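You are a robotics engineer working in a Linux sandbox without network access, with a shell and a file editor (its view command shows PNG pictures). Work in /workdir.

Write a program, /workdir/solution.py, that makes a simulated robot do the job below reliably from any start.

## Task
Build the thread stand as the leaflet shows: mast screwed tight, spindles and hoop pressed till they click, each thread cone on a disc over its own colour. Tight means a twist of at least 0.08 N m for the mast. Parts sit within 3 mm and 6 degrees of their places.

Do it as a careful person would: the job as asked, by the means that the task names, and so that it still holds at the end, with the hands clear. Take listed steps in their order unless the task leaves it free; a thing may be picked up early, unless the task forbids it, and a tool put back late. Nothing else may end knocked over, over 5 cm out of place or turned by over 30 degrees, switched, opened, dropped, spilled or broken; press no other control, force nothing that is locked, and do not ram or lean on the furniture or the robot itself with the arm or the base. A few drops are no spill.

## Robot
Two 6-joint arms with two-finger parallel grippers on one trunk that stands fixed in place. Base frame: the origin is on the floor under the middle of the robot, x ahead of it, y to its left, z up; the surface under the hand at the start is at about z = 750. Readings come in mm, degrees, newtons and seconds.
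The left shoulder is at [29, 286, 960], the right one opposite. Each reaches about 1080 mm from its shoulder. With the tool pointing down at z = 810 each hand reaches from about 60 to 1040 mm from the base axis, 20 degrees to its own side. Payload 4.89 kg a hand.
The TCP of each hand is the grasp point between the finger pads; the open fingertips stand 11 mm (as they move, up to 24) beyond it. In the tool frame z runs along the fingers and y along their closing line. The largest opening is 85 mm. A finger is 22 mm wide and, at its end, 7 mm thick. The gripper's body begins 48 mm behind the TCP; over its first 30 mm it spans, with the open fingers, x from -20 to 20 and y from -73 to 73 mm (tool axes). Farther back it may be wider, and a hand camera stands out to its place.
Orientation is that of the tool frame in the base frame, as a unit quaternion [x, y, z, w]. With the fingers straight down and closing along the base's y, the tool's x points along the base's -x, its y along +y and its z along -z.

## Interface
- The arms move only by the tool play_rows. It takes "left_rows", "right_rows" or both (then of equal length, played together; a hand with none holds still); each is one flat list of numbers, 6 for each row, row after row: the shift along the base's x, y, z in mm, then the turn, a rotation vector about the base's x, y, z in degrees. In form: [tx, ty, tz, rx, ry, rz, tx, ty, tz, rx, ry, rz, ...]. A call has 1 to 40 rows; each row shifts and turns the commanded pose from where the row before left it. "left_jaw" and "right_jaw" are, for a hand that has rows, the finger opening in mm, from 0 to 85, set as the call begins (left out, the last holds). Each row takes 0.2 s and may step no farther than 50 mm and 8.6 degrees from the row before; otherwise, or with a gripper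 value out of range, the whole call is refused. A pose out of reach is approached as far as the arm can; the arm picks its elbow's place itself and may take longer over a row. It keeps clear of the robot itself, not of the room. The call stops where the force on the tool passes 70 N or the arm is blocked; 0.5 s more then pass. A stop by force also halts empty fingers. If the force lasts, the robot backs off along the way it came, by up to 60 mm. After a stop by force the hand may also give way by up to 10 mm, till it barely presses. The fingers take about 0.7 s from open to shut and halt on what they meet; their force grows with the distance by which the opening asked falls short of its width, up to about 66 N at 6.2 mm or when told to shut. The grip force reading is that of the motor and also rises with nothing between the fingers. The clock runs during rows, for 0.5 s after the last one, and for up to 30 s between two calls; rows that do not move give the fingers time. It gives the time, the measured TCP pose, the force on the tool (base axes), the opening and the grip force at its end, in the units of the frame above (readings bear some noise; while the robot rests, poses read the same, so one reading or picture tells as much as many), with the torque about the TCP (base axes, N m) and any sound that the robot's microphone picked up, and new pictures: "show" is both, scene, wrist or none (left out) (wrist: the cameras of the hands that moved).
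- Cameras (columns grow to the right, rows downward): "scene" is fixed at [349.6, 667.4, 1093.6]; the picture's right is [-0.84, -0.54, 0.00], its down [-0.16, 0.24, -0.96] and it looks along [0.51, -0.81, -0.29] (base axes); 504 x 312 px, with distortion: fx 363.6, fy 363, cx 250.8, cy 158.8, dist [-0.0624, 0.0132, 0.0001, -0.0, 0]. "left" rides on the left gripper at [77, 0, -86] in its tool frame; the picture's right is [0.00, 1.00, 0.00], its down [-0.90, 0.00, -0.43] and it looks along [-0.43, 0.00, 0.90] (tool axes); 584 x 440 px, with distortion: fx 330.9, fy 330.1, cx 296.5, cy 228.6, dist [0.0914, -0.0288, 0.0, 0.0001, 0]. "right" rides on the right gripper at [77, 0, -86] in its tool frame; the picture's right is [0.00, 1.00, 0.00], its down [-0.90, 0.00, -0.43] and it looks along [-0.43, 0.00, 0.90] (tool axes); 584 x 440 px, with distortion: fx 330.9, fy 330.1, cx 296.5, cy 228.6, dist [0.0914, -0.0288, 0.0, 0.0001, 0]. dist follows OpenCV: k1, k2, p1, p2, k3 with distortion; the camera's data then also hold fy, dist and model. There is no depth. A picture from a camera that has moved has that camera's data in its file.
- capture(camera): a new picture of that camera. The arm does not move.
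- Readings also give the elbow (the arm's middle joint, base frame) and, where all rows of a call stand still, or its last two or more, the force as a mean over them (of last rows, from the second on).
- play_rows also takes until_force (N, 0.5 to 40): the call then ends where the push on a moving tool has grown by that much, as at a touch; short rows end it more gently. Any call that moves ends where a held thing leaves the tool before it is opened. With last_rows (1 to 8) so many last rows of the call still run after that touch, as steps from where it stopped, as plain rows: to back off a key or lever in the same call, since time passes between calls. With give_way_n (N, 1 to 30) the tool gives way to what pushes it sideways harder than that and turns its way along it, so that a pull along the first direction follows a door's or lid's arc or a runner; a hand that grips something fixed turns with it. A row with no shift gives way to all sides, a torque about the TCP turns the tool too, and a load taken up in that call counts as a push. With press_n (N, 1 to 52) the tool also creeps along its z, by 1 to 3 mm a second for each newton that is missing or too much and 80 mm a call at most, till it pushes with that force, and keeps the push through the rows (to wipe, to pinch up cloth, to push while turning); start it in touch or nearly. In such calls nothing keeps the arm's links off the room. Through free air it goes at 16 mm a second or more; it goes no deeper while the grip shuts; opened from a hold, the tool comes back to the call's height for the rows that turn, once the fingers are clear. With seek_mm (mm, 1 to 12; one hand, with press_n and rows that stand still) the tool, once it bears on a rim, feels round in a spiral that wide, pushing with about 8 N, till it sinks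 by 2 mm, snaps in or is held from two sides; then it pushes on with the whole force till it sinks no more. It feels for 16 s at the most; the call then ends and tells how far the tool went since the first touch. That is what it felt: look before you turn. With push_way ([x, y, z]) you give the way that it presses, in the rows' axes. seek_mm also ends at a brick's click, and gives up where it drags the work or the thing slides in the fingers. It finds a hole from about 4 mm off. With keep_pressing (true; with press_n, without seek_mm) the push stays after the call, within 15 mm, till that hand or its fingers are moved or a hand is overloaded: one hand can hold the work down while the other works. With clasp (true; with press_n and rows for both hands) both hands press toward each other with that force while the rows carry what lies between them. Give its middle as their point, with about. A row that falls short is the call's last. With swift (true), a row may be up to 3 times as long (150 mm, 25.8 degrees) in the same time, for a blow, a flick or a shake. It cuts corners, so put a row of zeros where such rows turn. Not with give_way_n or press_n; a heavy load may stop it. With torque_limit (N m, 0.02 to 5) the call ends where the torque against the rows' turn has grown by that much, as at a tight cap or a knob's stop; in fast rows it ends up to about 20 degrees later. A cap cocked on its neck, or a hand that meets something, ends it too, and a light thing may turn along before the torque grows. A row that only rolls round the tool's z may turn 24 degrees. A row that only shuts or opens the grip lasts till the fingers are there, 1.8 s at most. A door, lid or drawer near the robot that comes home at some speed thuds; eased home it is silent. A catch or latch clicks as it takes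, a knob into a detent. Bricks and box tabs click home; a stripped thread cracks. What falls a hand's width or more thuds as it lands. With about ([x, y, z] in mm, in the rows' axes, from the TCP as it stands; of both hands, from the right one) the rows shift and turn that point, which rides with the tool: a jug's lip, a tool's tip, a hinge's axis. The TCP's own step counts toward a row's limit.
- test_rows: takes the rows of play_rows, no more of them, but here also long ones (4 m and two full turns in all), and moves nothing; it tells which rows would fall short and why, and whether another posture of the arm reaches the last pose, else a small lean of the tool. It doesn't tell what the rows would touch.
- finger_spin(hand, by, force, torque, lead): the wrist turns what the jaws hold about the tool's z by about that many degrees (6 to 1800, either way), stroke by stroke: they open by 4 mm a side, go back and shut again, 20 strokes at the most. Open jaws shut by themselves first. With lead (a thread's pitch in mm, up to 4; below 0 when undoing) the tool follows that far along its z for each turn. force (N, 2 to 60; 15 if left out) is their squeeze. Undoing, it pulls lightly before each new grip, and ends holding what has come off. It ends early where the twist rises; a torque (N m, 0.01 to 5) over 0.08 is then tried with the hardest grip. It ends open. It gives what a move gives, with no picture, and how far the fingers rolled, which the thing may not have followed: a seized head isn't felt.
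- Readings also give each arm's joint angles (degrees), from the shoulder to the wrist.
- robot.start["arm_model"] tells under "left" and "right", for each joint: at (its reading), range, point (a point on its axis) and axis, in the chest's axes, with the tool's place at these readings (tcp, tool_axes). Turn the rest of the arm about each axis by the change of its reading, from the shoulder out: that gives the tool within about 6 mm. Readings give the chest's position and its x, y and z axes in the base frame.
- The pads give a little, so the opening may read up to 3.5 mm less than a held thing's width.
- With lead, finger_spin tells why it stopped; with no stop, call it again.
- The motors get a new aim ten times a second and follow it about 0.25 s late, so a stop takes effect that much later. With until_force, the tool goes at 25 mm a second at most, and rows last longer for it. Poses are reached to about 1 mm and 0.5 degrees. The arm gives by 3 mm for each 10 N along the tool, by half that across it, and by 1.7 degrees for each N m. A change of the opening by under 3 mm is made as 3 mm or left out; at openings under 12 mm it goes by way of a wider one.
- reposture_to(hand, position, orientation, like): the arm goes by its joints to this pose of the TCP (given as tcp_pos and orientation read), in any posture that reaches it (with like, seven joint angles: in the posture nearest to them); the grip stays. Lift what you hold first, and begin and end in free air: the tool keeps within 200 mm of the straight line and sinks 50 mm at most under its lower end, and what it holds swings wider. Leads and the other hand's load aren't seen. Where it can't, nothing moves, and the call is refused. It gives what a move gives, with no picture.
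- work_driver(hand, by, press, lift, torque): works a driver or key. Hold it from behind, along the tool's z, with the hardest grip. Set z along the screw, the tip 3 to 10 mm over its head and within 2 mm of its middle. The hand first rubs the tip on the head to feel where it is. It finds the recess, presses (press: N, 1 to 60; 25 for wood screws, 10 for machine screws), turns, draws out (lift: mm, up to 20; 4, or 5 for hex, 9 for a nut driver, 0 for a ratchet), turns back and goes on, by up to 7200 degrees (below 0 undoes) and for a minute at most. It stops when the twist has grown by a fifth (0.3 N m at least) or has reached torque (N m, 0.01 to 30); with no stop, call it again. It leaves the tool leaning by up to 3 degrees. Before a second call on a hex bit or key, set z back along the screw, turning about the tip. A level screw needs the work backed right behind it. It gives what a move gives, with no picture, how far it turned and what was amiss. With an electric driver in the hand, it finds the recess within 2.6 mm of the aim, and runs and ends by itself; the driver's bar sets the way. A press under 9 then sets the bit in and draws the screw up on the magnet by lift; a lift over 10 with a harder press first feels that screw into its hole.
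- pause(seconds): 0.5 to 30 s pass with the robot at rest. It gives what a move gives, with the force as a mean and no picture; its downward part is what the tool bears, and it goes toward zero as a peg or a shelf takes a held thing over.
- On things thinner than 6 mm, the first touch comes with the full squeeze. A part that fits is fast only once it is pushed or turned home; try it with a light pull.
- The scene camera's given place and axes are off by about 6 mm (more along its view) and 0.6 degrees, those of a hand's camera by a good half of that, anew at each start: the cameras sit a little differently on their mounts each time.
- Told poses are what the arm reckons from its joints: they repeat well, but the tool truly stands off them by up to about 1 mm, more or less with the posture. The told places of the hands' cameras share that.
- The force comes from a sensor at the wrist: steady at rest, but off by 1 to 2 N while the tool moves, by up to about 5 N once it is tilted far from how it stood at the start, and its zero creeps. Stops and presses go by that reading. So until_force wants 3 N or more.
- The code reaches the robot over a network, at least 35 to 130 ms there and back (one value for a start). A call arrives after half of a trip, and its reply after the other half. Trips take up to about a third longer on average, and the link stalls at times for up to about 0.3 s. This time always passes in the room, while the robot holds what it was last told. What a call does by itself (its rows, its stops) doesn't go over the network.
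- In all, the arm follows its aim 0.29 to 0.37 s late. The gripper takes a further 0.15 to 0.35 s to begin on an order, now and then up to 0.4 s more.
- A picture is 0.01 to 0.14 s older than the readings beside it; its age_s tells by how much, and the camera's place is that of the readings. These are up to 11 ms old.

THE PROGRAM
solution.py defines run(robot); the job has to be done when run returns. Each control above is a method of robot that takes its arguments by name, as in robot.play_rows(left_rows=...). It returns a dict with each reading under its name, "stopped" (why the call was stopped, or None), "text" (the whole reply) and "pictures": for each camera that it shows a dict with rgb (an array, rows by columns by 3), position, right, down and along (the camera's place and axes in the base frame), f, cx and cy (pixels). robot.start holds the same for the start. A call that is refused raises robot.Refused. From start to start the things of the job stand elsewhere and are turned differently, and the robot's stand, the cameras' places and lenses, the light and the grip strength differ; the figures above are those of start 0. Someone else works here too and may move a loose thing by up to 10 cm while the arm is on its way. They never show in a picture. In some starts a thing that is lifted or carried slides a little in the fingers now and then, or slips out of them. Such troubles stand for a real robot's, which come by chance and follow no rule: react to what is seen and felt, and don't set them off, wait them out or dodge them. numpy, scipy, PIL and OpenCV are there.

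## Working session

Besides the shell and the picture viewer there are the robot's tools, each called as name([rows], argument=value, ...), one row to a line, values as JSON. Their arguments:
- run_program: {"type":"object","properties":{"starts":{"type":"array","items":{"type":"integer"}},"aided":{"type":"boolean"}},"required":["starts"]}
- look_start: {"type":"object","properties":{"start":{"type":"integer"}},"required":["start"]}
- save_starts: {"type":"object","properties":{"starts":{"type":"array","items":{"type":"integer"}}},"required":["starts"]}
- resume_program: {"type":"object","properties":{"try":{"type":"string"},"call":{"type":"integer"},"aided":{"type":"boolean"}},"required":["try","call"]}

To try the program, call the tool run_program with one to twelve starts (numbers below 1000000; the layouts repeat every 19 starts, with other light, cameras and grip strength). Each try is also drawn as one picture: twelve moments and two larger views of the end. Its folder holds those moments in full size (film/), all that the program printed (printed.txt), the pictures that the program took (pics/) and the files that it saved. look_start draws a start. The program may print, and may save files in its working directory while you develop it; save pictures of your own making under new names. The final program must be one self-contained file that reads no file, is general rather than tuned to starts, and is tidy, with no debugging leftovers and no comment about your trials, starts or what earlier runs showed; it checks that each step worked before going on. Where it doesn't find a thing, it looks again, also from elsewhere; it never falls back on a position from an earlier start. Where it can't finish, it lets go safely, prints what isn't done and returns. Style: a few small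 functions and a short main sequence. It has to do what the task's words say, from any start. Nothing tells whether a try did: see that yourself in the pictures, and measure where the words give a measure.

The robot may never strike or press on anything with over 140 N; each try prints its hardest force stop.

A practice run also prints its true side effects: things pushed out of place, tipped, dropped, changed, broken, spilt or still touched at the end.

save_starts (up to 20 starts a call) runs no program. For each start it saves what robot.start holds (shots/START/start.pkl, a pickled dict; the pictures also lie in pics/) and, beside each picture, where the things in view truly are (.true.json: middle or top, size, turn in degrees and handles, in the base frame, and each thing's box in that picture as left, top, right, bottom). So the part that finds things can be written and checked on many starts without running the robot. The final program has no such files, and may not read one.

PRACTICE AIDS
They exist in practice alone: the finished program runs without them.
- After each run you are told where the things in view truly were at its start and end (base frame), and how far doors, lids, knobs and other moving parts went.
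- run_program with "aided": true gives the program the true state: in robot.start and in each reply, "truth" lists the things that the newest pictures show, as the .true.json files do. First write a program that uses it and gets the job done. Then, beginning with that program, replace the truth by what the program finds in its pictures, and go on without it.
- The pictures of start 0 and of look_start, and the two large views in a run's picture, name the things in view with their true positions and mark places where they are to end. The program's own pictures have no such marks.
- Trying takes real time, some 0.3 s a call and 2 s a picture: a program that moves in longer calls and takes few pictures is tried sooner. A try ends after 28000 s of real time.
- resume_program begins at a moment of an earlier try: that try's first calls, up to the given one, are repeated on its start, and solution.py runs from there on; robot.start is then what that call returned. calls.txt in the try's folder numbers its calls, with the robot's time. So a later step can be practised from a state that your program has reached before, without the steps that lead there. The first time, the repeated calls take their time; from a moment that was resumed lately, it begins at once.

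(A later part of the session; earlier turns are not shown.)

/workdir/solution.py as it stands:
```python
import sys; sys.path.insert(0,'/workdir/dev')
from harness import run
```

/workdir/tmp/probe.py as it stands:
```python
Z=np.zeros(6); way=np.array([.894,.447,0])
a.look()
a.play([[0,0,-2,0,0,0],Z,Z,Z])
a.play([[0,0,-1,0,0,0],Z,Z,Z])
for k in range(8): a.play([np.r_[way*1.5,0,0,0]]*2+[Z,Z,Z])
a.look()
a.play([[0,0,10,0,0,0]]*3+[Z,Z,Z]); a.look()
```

```bash
cd /workdir && cat src/c_see.py src/d_find.py
```

```text
# ---------------------------------------------------------------- seeing

class View:
    """A hand camera's picture, with its edge directions, its nearness to the hue of steel, and the fingers masked out."""

    def __init__(self, picture, pose, opening, mount, steel):
        self.picture, self.pose = picture, pose
        self.lens = np.array([[picture['f'], 0, picture['cx']], [0, picture['fy'], picture['cy']], [0, 0, 1]])
        raw = np.dstack([picture['rgb'], np.full(picture['rgb'].shape[:2], 255, np.uint8)])
        raw = cv2.undistort(raw, self.lens, np.array(picture['dist']))
        self.image = cv2.GaussianBlur(np.float32(raw[..., :3]), (0, 0), .7)
        self.image *= 120 / np.percentile(self.image, 70)
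        self.free = np.float32(cv2.erode(raw[..., 3], np.ones((5, 5))) > 250)
        self.remount(mount)
        for box in hand_boxes(opening)[:8]:
            self.hide(pose[0] + pose[1].apply(lattice([box])))
        gx, gy = (cv2.Sobel(self.image, -1, k, 1 - k) / 8 for k in (1, 0))
        power = (gx * gx + gy * gy).sum(2)
        noise = 3 * np.median(power) + 2
        grain = np.dstack([(gy * gy - gx * gx).sum(2), -2 * (gx * gy).sum(2)]) / (power + noise)[..., None]
        self.fine, self.coarse = (cv2.GaussianBlur(np.float32(grain), (0, 0), blur) for blur in (.5, 1.6))
        darkness = np.clip(1 - self.image.mean(2) / np.mean(steel), 0, 1)
        self.steel = np.float32(-np.log(np.linalg.norm(tint(self.image) - tint(steel), axis=2) + .1 * darkness ** 2 + .012))

    def remount(self, mount):
        """Corrects the camera's told place by a shift and a turn in its own axes."""
        axes = Rot.from_matrix([self.picture[k] for k in ('right', 'down', 'along')])
        self.eye = self.picture['position'] + axes.inv().apply(mount[:3])
        self.matrix = (self.lens @ (turn(mount[3:]) * axes).as_matrix()).T

    def riding(self):
        """The same view in the axes of the tool."""
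        view = copy.copy(self)
        view.eye, view.matrix = self.pose[1].inv().apply(self.eye - self.pose[0]), self.pose[1].as_matrix().T @ self.matrix
        return view

    def project(self, points):
        q = (points - self.eye.astype(points.dtype)) @ self.matrix.astype(points.dtype)
        return q[..., :2] / np.maximum(q[..., 2:], 5)

    def sample(self, image, uv):
        count, depth = uv.size // 2, image.shape[2:]
        values = cv2.remap(image, np.resize(np.float32(uv), (count // 256 + 1, 256, 2)), None, cv2.INTER_LINEAR)
        return values.reshape(-1, *depth)[:count].reshape(uv.shape[:-1] + depth)

    def hide(self, points):
        hull = cv2.convexHull(np.int32(np.round(self.project(points))))
        cv2.fillConvexPoly(self.free, hull, 0)
        cv2.polylines(self.free, [hull], True, 0, 4)

    def without(self, parts):
        """The same view with these parts masked out."""
        view = copy.copy(self)
        view.free = self.free.copy()
        for part in parts:
            view.hide(part.cloud())
        return view

    def signs(self, colour):
        """Where the picture has about this colour or, with none given, where it has edges."""
        if colour is None:
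            return np.float32(cv2.blur(np.linalg.norm(self.fine, axis=2), (9, 9)) > .3)
        return cv2.dilate(np.float32(np.linalg.norm(tint(self.image) - tint(colour), axis=2) < .16), np.ones((5, 5)))


def tint(colour):
    """A colour without its brightness."""
    return unit(np.asarray(colour) + 10.)


def colour_at(points, views):
    """The median colour over the last but one axis of points and over the views that show them."""
    colours = [np.where(view.sample(view.free, uv)[..., None] > .9, view.sample(view.image, uv), np.nan)
               for view in views for uv in [view.project(points)]]
    return np.ma.median(np.ma.masked_invalid(np.concatenate(colours, -2)), -2).filled(255)


def colour_share(colour, points, views):
    """Which share of the points has about this colour, where the views show them; all if none do."""
    seen = np.vstack([view.sample(view.image, uv)[view.sample(view.free, uv) > .9] for view in views for uv in [view.project(points)]])
    unlike = np.linalg.norm(tint(seen) - tint(colour), axis=1) + .25 * np.abs(np.log((seen.mean(1) + 10) / (colour.mean() + 10)))
    return (np.sum(unlike < .25) + 1) / (len(seen) + 1)


def likeness(outline, views, sharpness='fine'):
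    """How well the pictures' edges run along outline(eye): 1 at best, about 0 by chance."""
    total = weight = 0
    for view in views:
        points, tangents, seen = outline(view.eye)
        uv = view.project(points)
        du, dv = np.moveaxis(view.project(points + tangents) - uv, -1, 0)
        grain, free = view.sample(getattr(view, sharpness), uv), view.sample(view.free, uv)
        length = np.hypot(du, dv) + 1e-6
        total += (seen * free * (grain[..., 0] * (du * du - dv * dv) + grain[..., 1] * 2 * du * dv) / length).sum(-1)
        weight += (seen * (.15 + .85 * free) * length).sum(-1)
    return total / (weight + 1e-6)


def nearest_edges(view, points, tangents, seen, reach):
    """For each outline point the edge pixel across it, the direction across and a weight."""
    uv = view.project(points)
    along = unit(view.project(points + tangents) - uv)
    across = along[:, ::-1] * [1, -1]
    steps = np.arange(-reach - 1, reach + 1.01, .5)
    line = uv[:, None] + steps[:, None] * across[:, None]
    profile = sum(view.sample(view.image, line + k * along[:, None]) for k in (-1.2, 0, 1.2)) / 3
    slope = np.linalg.norm(profile[:, 2:] - profile[:, :-2], axis=2)
    before, here, after = slope[:, :-2], slope[:, 1:-1], slope[:, 2:]
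    peak = (here >= before) & (here >= after)
    best = np.arange(len(uv)), np.argmax(here * peak * np.exp(-(steps[2:-2] / reach) ** 2), 1)
    a, b, c = before[best], here[best], after[best]
    offset = steps[2:-2][best[1]] + .25 * np.clip((a - c) / np.minimum(a - 2 * b + c, -1e-6), -1, 1)
    weight = seen * view.sample(view.free, uv) * peak[best] * np.clip((b - 1.5) / 5, 0, 1)
    return uv + offset[:, None] * across, across, weight


def fit_edges(outline, views, ways, reaches):
    """The change, made up of the rows of ways, that lays outline(change, view) on the pictures' edges."""
    x = np.zeros(len(ways))
    for reach in reaches:
        edges = [nearest_edges(view, *outline(x @ ways, view), reach) for view in views]

        def misses(x):
            points = [outline(x @ ways, view)[0] for view in views]
            return np.concatenate([((view.project(p) - uv) * across).sum(1) * weight
                                   for view, p, (uv, across, weight) in zip(views, points, edges)] + [x])

        def slopes(x):
            here = misses(x)
            return np.transpose([(misses(x + step) - here) / .05 for step in np.eye(len(x)) * .05])

        x = least_squares(misses, x, slopes, loss='soft_l1', f_scale=reach / 8, max_nfev=4).x
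    return x @ ways


def freedom(*spreads):
    """Ways to move: how far a part is expected to shift along and turn about x, y and z."""
    return np.diag(spreads)[np.flatnonzero(spreads)]


def refine(part, views, ways, reaches=(4, 2.5, 1.5)):
    return part.moved(fit_edges(lambda change, view: part.moved(change).outline(view.eye), views, ways, reaches))


def is_seen(part, views, match=FAINT):
    return likeness(part.outline, views) > match


# ---------------------------------------------------------------- finding

def scores(shape, feet, axes, views, pick=slice(None), sharpness='coarse'):
    """The likeness of the picked edges of a shape at each of many poses."""
    return np.concatenate([likeness(lambda eye: shape.outline(feet[k:k + 4000], axes[k:k + 4000], eye, pick), views, sharpness)
                           for k in range(0, len(feet), 4000)] + [[]])


def end_scores(shape, feet, axes, views, sharpness):
    """The likeness with the weight on foot and top."""
    picks = zip((*shape.ends, slice(None)), (.25, .25, .5))
    return sum(weight * scores(shape, feet, axes, views, pick, sharpness) for pick, weight in picks)


def shaft_probes(shape, span, step=8):
    """Along the middle span of a rod, sets of three points as (along, aside): one on the rod and two just off it."""
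    along = np.arange(-span / 2, span / 2 + 1, step)
    radii = np.interp(along + shape.height / 2, *shape.profile.T) * (-1) ** np.arange(len(along))
    return np.float32([[(z, r / 2), (z, -abs(r) - 2), (z, abs(r) + 2)] for z, r in zip(along, radii)])


def rod_probes(shape):
    """Such sets for a whole rod, with the weight on its ends and shoulders."""
    corners = [(0, -2), *shape.profile, (shape.height, -2)]
    steps = [[((z0 + z1 - shape.height) / 2 + way * np.sign(r1 - r0), side * (r0 + r1) / 2) for way in (1.5, -3.5, -3.5)]
             for (z0, r0), (z1, r1) in zip(corners, corners[1:]) if abs(r1 - r0) > 1.5 for side in (-1, 1, -1, 1)]
    return np.vstack([shaft_probes(shape, shape.height - 4, shape.height / 25), np.float32(steps)])


def steel_scores(probes, middles, axes, views):
    """For many rods, how much more like steel their probes look on them than off them; shadows and gleams do not change that."""
    middles, axes, total, weight = np.float32(middles), np.float32(axes), 0, 0
    for view in views:
        frames = np.stack([axes, unit(np.cross(axes, middles - np.float32(view.eye)))], 1)
        uv = view.project(middles[:, None] + probes.reshape(-1, 2) @ frames).reshape(-1, *probes.shape)
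        (on, *off), free = np.moveaxis(view.sample(view.steel, uv), -1, 0), view.sample(view.free, uv[:, :, 0])
        total += (free * np.tanh((on - np.maximum(*off)) / .4)).sum(1)
        weight += (.3 + .7 * free).sum(1)
    return total / weight


def steel_score(rod, views):
    return steel_scores(rod_probes(rod.shape), [rod.middle], [rod.axis], views)[0]


def is_real(part, views, leniency):
    """Whether the pictures bear a fitted part out. Holders and straight edges mimic a rod, so its shaft has to stand out too."""
    shape, match = part.shape, likeness(part.outline, views)
    if shape not in RODS:
        return match + leniency > shape.match
    if lean(part.axis) > 45:
        return steel_score(part, views) + leniency > .33
    shaft = scores(shape, [part.foot], [part.axis], views, shape.shaft, 'fine')[0]
    return match > shape.match and shaft > .33 and (lean(part.axis) < 2 or shape is MAST or steel_score(part, views) > .15)


def best_apart(shape, feet, axes, score, count, gap):
    """The parts at the poses that score best, no two feet within a gap of each other."""
    found = []
    while np.isfinite(score).any() and len(found) < count:
        best = np.argmax(score)
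        found.append(Part(shape, feet[best], swing(axes[best])))
        score = np.where(np.linalg.norm(feet - feet[best], axis=1) > gap, score, -np.inf)
    return found


def best_poses(shape, feet, axes, views, count):
    """The parts that match best among these poses."""
    keep = np.argsort(-scores(shape, feet, axes, views, slice(None, None, 5)))[:4000]
    return best_apart(shape, feet[keep], axes[keep], scores(shape, feet[keep], axes[keep], views), count, 15)


def orient(part, views):
    """The part turned about its axis so that its marks match."""
    if len(part.shape.marks[0]) == 0:
        return part
    angles = np.arange(-part.shape.period / 2, part.shape.period / 2, 2)
    return max(map(part.turned, angles), key=lambda p: likeness(lambda eye: p.marks(), views, 'coarse'))


def resting_poses(shape, spots, floors, axes, signs=()):
    """Poses in which the shape rests on a floor; with signs, as (view, map), only where most of them show one."""
    heights, radii = shape.profile.T
    rises = np.max((shape.height / 2 - heights) * axes[:, 2:] + radii * np.hypot(*axes[:, :2].T)[:, None], 1).round(1)
    feet, turned = [], []
    for floor, rise in itertools.product(floors, np.unique(rises)):
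        middles = np.c_[spots, np.full(len(spots), floor + rise)]
        if signs:
            middles = middles[sum(view.sample(view.free * (2 * sign - 1), view.project(middles)) for view, sign in signs) > .5]
        for axis in axes[rises == rise]:
            feet.append(np.float32(middles - axis * shape.height / 2))
            turned.append(np.tile(np.float32(axis), (len(middles), 1)))
    return np.vstack(feet), np.vstack(turned)


def spots_round(centre, radius, step=3):
    spots = grid(*[np.arange(-radius, radius + 1, step)] * 2)
    return centre[:2] + spots[np.hypot(*spots.T) <= radius]


def find_base(view, like):
    """What looks most like the base in a picture, turned nearest to like."""
    poses = resting_poses(BASE, spots_round(np.array([750, 0]), 340, 4), [TABLE], UP[None])
    bases = [orient(Part(BASE, plate.foot, like), [view]) for plate in best_poses(BASE, *poses, [view], 4)]
    bases = [refine(base, [view], freedom(5, 5, 3, 0, 0, 3), (6, 3, 2)) for base in bases]
    return max(bases, key=lambda base: likeness(base.outline, [view]))


def calibrate(base, mount, views, doubt):
    """The base and the camera's true place on its mount, fitted together to views from all round."""
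    def outline(change, view):
        view.remount(mount + change[6:])
        return base.moved(change[:6]).outline(view.eye)

    base = Part(BASE, [*base.foot[:2], TABLE], base.rotation)
    change = fit_edges(outline, views, doubt * freedom(10, 10, 0, 0, 0, 5, 8, 8, 12, 1, 1, 1), (18, 12, 9, 6, 3, 2, 1.5))
    for view in views:
        view.remount(mount + change[6:])
    return base.moved(change[:6]), mount + change[6:]


def patch_colours(base, views):
    spots = np.stack([circle(69 * way + PLATE * UP, 21, 12)[0] for way in unit(SOCKETS)])
    return colour_at(base.points(spots.reshape(-1, 3)).reshape(spots.shape), views)


def cone_colour(cone, views, colours):
    """The number of the patch that has the colour of this cone's thread."""
    thread = cone.points(np.vstack([circle(z * UP, 10, 6)[0] for z in (25, 35, 45)]))
    return int(np.argmin(np.linalg.norm(tint(colours) - tint(colour_at(thread, views)), axis=1)))


def overlap(a, b):
    """Whether two fitted parts claim the same room."""
    spines = [p.points(np.outer(np.linspace(.1, .9, 12) * p.shape.height, UP)) for p in (a, b)]
    gap = np.linalg.norm(spines[0][:, None] - spines[1], axis=2).min()
    return gap < max(.38 * (a.shape.width + b.shape.width), 7 if lean(a.axis) + lean(b.axis) > 20 else 14)


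def settle(part, views):
    """The part fitted to the views: upright on a floor, unless it matches clearly better when tipped."""
    shape = part.shape
    if shape in (DISC, HOOP) and part.foot[2] < TRAY + 5:
        poses = resting_poses(shape, spots_round(part.middle, 6, 1.5), shape.floors, directions((0, 5, 10, 16, 22), 6))
        part = best_poses(shape, *poses, views, 1)[0]
    tipped = refine(orient(part, views), views, freedom(3, 3, 1.5, 8, 8, 3 * (shape is HOOP)))
    uprights = [Part(shape, [*tipped.middle[:2], floor], swing(tipped.axis).inv() * tipped.rotation) for floor in shape.floors]
    uprights = [refine(upright, views, freedom(2, 2, 0, 0, 0, 0), (2, 1.5)) for upright in uprights]
    upright = max(uprights, key=lambda upright: likeness(upright.outline, views))
    is_tipped = max(np.radians(lean(tipped.axis)) * max(2 * shape.radius, shape.height), abs(upright.foot - tipped.foot)[2]) > 6
    return tipped if is_tipped and likeness(tipped.outline, views) > likeness(upright.outline, views) + .04 else upright


def varied(middles, axes, *ranges):
    """The poses of lying rods, each shifted along, aside and up and turned by a yaw and a pitch in all these ways."""
    along, aside, up, yaw, pitch = grid(*ranges).T[..., None, None]
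    across = unit(np.cross(UP, axes))
    turned = unit(axes + np.tan(np.radians(yaw)) * across + np.tan(np.radians(pitch)) * np.cross(axes, across))
    return (middles + along * turned + aside * across + up * UP).reshape(-1, 3), turned.reshape(-1, 3)


def best_lines(probes, middles, axes, views, count=1):
    """The poses at which the probes of a rod score best and are not sunk in the table."""
    able = np.flatnonzero(middles[:, 2] - np.abs(axes[:, 2]) * probes[..., 0].max() > TABLE + 1)
    able = able[np.argsort(-steel_scores(probes, middles[able], axes[able], views))[:count]]
    return middles[able], axes[able]


def lying_rods(shape, views, centre):
    """Rough matches for a rod that lies or leans on something round a place: short level pieces, drawn out to length."""
    spots = grid(np.arange(-220, 221, 15), np.arange(-220, 221, 3), TABLE + shape.width / 2 + np.arange(0, 37, 6))
    spots, shaft, lines = spots[np.hypot(*spots[:, :2].T) < 220], shaft_probes(shape, .7 * shape.height), []
    for heading in np.arange(0., 180, 9):
        pieces = spin(heading).apply(spots) + centre * [1, 1, 0], np.tile(level(heading), (len(spots), 1))
        pieces = best_lines(shaft_probes(shape, 32), *pieces, views, 100)
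        lines.append(best_lines(shaft, *varied(*pieces, [-12, 0, 12], [-1, 1], [0], [-3, 0, 3], np.arange(-25, 26, 5)), views, 400))
    middles, axes = map(np.vstack, zip(*lines))
    score = steel_scores(shaft, middles, axes, views)
    return best_apart(shape, middles - axes * shape.height / 2, axes, np.where(score > .4, score, -np.inf), 5, shape.height / 2)


def settle_rod(rod, views):
    """A rod that lies about level, fitted to the views: first its shaft, then its ends, either way round."""
    shape, steps, fits = rod.shape, np.arange(-4, 5), []
    middle, axis = rod.middle[None], rod.axis[None]
    for ranges in (([-24, -12, 0, 12, 24], 2 * steps, 4 * steps, 3 * steps, 6 * steps), ([-8, 0, 8], .6 * steps, steps, steps, steps)):
        middle, axis = best_lines(shaft_probes(shape, .7 * shape.height), *varied(middle, axis, *ranges), views)
    for shift, way in itertools.product((-27, 0, 27), (1, -1)):
        line = middle + shift * axis, way * axis
        for ranges in ((np.arange(-13, 14), [-1, 0, 1], [0, 2], [-1.5, 0, 1.5], [-2, 0, 2]), [[-.7, 0, .7]] * 5):
            line = best_lines(rod_probes(shape), *varied(*line, *ranges), views)
        fits += [refine(Part(shape, m - a * shape.height / 2 - 1.5 * UP, swing(a)), views, freedom(2, 2, 2, 3, 3, 3), (3, 2, 1.5))
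                 for m, a in zip(*line)]
    rod = max(fits, key=lambda fit: steel_score(fit, views) + likeness(fit.outline, views), default=rod)
    return rod.raised(max(TABLE - rod.cloud()[:, 2].min(), 0))


def resting_parts(shape, views, centre, count, floors, axes, signs=()):
    """The best matches for a part that rests on a floor round a place."""
    poses = resting_poses(shape, spots_round(centre, 230), floors, axes, signs)
    return [settle(part, views) for part in best_poses(shape, *poses, views, 2 * count + 4)]


def fit_load(load, views):
    """The load as views in the tool's axes show it, slid and swivelled between the pads, and how much better that matches."""
    def best_of(ways, sharpness):
        slide, swivel, aside = ways.T
        pad, turns = min(10, load.middle[2]) * UP, turn(np.outer(swivel, [0, 1, 0]))
        feet = pad + turns.apply(load.foot - pad - np.outer(slide, load.axis)) + np.outer(aside, [0, 1, 0])
        score = end_scores(shape, feet, turns.apply(load.axis), views, sharpness) - .003 * np.abs(ways) @ [1, 1 + 30 / shape.height, 1]
        k = np.argmax(score)
        return score[k], ways[k], Part(shape, feet[k], turns[k] * load.rotation, load.colour)

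    shape = load.shape
    reach = fingertip(shape.width) - load.points(shape.height * UP)[2]
    near = grid(np.arange(-2.5, 2.6, .5), np.arange(-1.25, 1.3, .25), np.arange(-1.5, 1.6, .5))
    rough = best_of(grid(np.arange(-6, reach - 3), np.arange(-36, 37), [-1, 0, 1]), 'coarse')[1]
    score, _, fitted = best_of(rough + near, 'fine')
    return fitted, score - best_of(near, 'fine')[0]
```

```bash
cd /workdir && echo '{}' > dev/conf.json; (dev/py dev/mock.py 3 2>&1 | tail -4) & (dev/py dev/mock.py 8 9 2>&1 | tail -6); wait; (dev/py dev/mock.py 11 3 2>&1 | tail -6) & (dev/py dev/mock.py 16 16 2>&1 | tail -6); wait; python3 -m pyflakes dev/stand.py 2>&1 | head; awk '{ if (length($0) > 140) c++ } END { print c, "lines >140" }' dev/stand.py
```

```text
t749 The stand is built.
layout 3 -1 0 parts 20 mounted 20 OK sim 756 tight 24
t379 Trouble: the fingers did not get hold of the disc.
t759 The stand is built.
layout 8 9 0 parts 20 mounted 20 OK sim 766 tight 21
t616 Trouble: the cone slipped out of the fingers.
t816 The stand is built.
layout 16 16 0 parts 20 mounted 20 OK sim 825 tight 24
t242 Trouble: the spindle slipped out of the fingers.
t833 The stand is built.
layout 11 3 0 parts 20 mounted 20 OK sim 841 tight 15
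python3.13: No module named pyflakes
2 lines >140
```

```bash
cd /workdir && cp dev/stand.py solution.py && cp dev/stand.py old/solution_v2.py && cat dev/keep && cat dev/harness.py | head -120
```

```text
#!/bin/sh
# keep RUNPREFIX: copies the pictures of these runs to /workdir/keep
for d in /workdir/runs/$1*; do n=$(basename $d); mkdir -p /workdir/keep/$n; cp -r $d/pics /workdir/keep/$n/; done; du -sh /workdir/keep
"""dev only: runs stand.py with a log of calls and of what the functions found"""
import sys, time, traceback, pickle, json, numpy as np
import stand as S
np.set_printoptions(precision=1,suppress=True,linewidth=200,floatmode='fixed')
LOG=open('log.txt','w'); STATE={'truth':[],'n':0,'t':0}
def say(*a): print(*a,file=LOG,flush=True)
def P(p):
    if p is None: return 'None'
    e=''
    T=[t for t in STATE['truth'] if p.shape.name in t['name'].split()[-1]]
    if T:
        c=p.middle if p.shape is not S.BASE else p.foot+[0,0,18]
        d=min((c-t['centre'] for t in T),key=np.linalg.norm); e=' err%s'%d
    return '%s%s%s l%.0f h%.0f%s'%(p.shape.name,'' if p.colour is None else p.colour,p.foot,S.lean(p.axis),S.heading_of(p.rotation*S.pointing(0)),e)
def sections(p,vs): return [round(float(S.scores(p.shape,p.foot[None],p.axis[None],vs,k,'fine')[0]),2) for k in p.shape.ends]+([round(float(S.steel_score(p,vs)),2)] if p.shape in S.RODS else [])
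CONF=json.load(open('/workdir/dev/conf.json'))
class Bot:
    def play_rows(s,**kw):
        """dev only: lets the load fall on purpose in the middle of a carry"""
        h='left' if 'left_rows' in kw else 'right'; arm=[a for a in STATE['work'].arms if a.side==h][0]; rows=kw[h+'_rows']; play=s.__getattr__('play_rows')
        if arm.load and sys._getframe(5).f_code.co_name=='travel' and sys._getframe(7).f_code.co_name=='hover' and len(rows)>36 and not STATE.get('handed'):
            name=arm.load.shape.name; s.count[name]=s.count.get(name,0)+1
            if s.count[name] in s.drops.get(name,()):
                k=int(s.rng.integers(1,len(rows)//6-1))
                if s.rng.uniform()<CONF.get('late',0):
                    R=np.reshape(rows,(-1,6))[:,:3]; d=np.hypot(*(arm.pose[0]+np.cumsum(R,0)-STATE['work'].base.foot)[:,:2].T); ks=np.flatnonzero((d<85)&(np.hypot(*R[:,:2].T)>1))
                    if len(ks): k=max(int(s.rng.choice(ks)),1)
                say('INJECT',name,k,len(rows)//6)
                play(**{h+'_rows':rows[:6*k]}); play(**{h+'_rows':rows[6*k:6*k+6]+[0.]*12,h+'_jaw':arm.load.shape.width+10})
                r=play(**{h+'_rows':[0.]*30,h+'_jaw':max(arm.load.shape.width-10,0)}); return {**r,'stopped':'the held thing left the tool'}
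        return play(**kw)
    def __init__(s,r):
        s.rng=np.random.default_rng(int(sum(r.start['right_tcp_pos'])*10+sum(r.start['chest position'])*100)+CONF.get('seed',0)); s.count={}
        s.drops={k:[int(x) for x in s.rng.choice(np.arange(1,v[1]+1),v[0],replace=False)] for k,v in CONF.get('drop',{}).items()}; s.r=r; s.start=r.start; s.Refused=r.Refused; STATE['truth']=r.start.get('truth',[]); STATE['last']=r.start
    def __getattr__(s,name):
        def call(**kw):
            r=out=getattr(s.r,name)(**kw); STATE['n']+=1
            if name=='capture': r={**STATE['last'],**r,'text':''}
            STATE['t']=r['clock']; STATE['last']=r
            if r['clock']>CONF.get('limit',3000): raise RuntimeError('cut off')
            if r.get('truth'): STATE['truth']=r['truth']
            h=kw.get('hand') or kw.get('camera') or ('left' if 'left_rows' in kw else 'right')
            if h=='scene': return r
            opts={k.split('_',1)[1] if k.startswith(h) else k:(len(v)//6 if k.endswith('rows') else round(v,1) if isinstance(v,float) else v) for k,v in kw.items() if k not in('hand','camera','about','push_way')}
            lines=[l[:260] for l in r['text'].split('\n') if l and not l.startswith(('left_','right_','chest','clock','truth','pictures','left joints','right joints')) and 'joints allow' not in l and 'stops so far' not in l]
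            R=S.Rot.from_quat(r[h+'_orientation'])
            if name!='capture': say('  #%d t%.0f %s %s'%(STATE['n'],r['clock'],h[0],name[:4]),' '.join('%s=%s'%x for x in opts.items()),np.array(r[h+'_tcp_pos']),'h%.0f l%.0f'%(S.heading_of(R),S.lean(-R.apply(S.UP))),'F',np.array(r[h+'_ft_force']),'Mz',r[h+'_moment'][2],'w',r[h+'_grip_width'],r[h+'_finger_force'],lines or '')
            if name=='capture':
                say('  #%d picture'%STATE['n']); json.dump({'tcp':r[h+'_tcp_pos'],'q':r[h+'_orientation'],'w':r[h+'_grip_width'],'truth':r.get('truth',[]),'mount':[a.mount.tolist() for a in STATE['work'].arms if a.side==h][0],'steel':[np.array(a.steel).tolist() for a in STATE['work'].arms if a.side==h][0]},open('c%03d.json'%STATE['n'],'w'))
            return out
        return call
def spy(name,show):
    f=getattr(S,name,None)
    if f is None: return
    def g(*a,**k):
        t=time.process_time(); out=f(*a,**k); t=time.process_time()-t
        try: say(name,show(out,*a),'(%.1fs)'%t if t>.5 else '')
        except Exception as e: say(name,'?',repr(e))
        return out
    setattr(S,name,g)
def run(robot,main=None):
    W=S.Work.__init__
    def init(s,r): W(s,r); STATE['work']=s
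    S.Work.__init__=init
    L=lambda p,vs:' m%.2f'%S.likeness(p.outline,vs)
    spy('calibrate',lambda o,b,m,vs,d:P(o[0])+' '+str(np.round(o[1],2).tolist())+''.join(L(o[0],[v]) for v in vs))
    admit=S.Work.admit
    def admit_(w,parts,vs,col):
        n=len(w.loose); admit(w,parts,vs,col)
        for p in w.loose[n:]: say('found',P(p)+L(p,vs)+(str(sections(p,vs)) if p.shape.height>100 else ''))
    S.Work.admit=admit_
    spy('find_parts',lambda o,w,a,sh,vs,c:'%s missing %d at %s round %d'%(sh.name,w.missing(sh),c[:2],w.rounds))
    spy('lying_rods',lambda o,sh,vs,c:' | '.join('%s %.2f'%(p.middle,S.steel_scores(S.shaft_probes(sh,.7*sh.height),[p.middle],[p.axis],vs)[0]) for p in o))
    spy('settle_rod',lambda o,r,vs:P(o)+L(o,vs)+str(sections(o,vs))+' axis%s'%np.round(o.axis,2).tolist())
    spy('plan',lambda o,w,p,g:P(p)+' -> '+('None' if o is None else o[0].side+' held '+str(o[1].foot)+' t%.0f'%(180-S.lean(o[1].axis))+' side'*o[2]))
    spy('recheck',lambda o,p,v,r:P(o)+' d%s'%(o.foot-p.foot)[:2]+L(o,[v]))
    spy('fit_load',lambda o,l,vs:'n%d gain %.2f d%s sw%.1f '%(len(vs),o[1],o[0].foot-l.foot,(o[0].rotation*l.rotation.inv()).as_rotvec(degrees=True)[1])+str(sections(o[0],vs))+' '+P(o[0].carried(vs[-1].pose)))
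    spy('check_base',lambda o,w,a,v,b:str(o)+' '+P(w.base)+L(w.base,[v]))
    spy('hover',lambda o,*a:'rest %s'%o[0])
    spy('is_real',lambda o,p,vs:'%s'%o if 0 else 1/0) if 0 else None
    spy('best_pinch',lambda o,w,p:P(p)+' -> '+('None' if o is None else o[0].side+' held '+str(o[1].foot)+' t%.0f play %d'%(180-S.lean(o[1].axis),o[2])))
    spy('free_place',lambda o,*a:o[0])
    spy('colour_share',lambda o,*a:'%.2f'%o)
    take=S.take
    def take_(w,a,p,h,*r): STATE['handed']=S.lean(p.axis)>5 or not any(np.hypot(*(p.foot[:2]-w.layout).T).min()<25 for _ in [0]); return take(w,a,p,h,*r)
    S.take=take_
    spy('thread_bites',lambda o,*a:o)
    spy('is_caught',lambda o,*a:o)
    seats=S.seats; S.seats=lambda w:[x for x in seats(w) if x.shape.name in CONF.get('shapes',[x.shape.name])]
    spy('lower',lambda o,*a:o)
    spy('is_on',lambda o,*a:o)
    seen=S.is_seen
    def is_seen(p,vs,*a):
        o=seen(p,vs,*a); who=sys._getframe(1).f_code.co_name; up=sys._getframe(2).f_code.co_name
        if who=='shows' or (not o and who in('recheck','check_base','<genexpr>') and up!='detect'): say('is_seen',o,P(p),L(p,vs),sections(p,vs))
        return o
    S.is_seen=is_seen
    put=S.put_on; puts={}
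    def put_on(w,arm,seat):
        n=seat.shape.name; puts[n]=puts.get(n,0)+1; rng=arm.robot.rng
        if n not in STATE.setdefault('ring',{}): c=CONF.get('ring',{}).get(n,[0,1]); STATE['ring'][n]=rng.choice(np.arange(1,c[1]+1),c[0],replace=False)
        if puts[n] in STATE['ring'][n]:
            say('INJECT ring',n); goal=S.resting(w,seat); side=rng.choice([-1,1]); d=S.spin(side*rng.uniform(15,30)).apply(goal.foot-w.base.foot)*[1,1,0]
            goal=S.Part(seat.shape,w.base.foot+d*.62+(32 if n=='spindle' else 125)*S.UP)
            c,pose=S.best_placing(w,arm,arm.load,goal,w.cloud())
            if c<np.inf:
                w.go(arm,S.raised(pose,40)); arm.feel(pose); wd=arm.load.shape.width; arm.load=None
                if n=='spindle': arm.play([np.r_[0,0,0,S.unit(d)*4*side]]*2+[np.zeros(6)]*2)
                arm.jaw(wd+22); raise S.Trouble('injected')
        return put(w,arm,seat)
    S.put_on=put_on
    ison=S.is_on
    def is_on(w,arm,seat):
        o=ison(w,arm,seat)
        if CONF.get('wide') and o and arm.robot.rng.uniform()<CONF['wide']:
            vs=w.views(arm,w.base.foot+40*S.UP,S.WIDE); f=lambda x:'%.2f'%S.likeness(S.refine(x.carried(w.base.pose),vs,S.freedom(1,1,1,1,1,0)).outline,vs)
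            say('EMPTY',seat.shape.name,3,'true',f(seat),*[f(x) for x in seats(w) if x.shape is seat.shape and not any(np.linalg.norm(x.foot-m.foot)<1 for m in w.mounted)])
        return o
    S.is_on=is_on
    def loud(*a):
```

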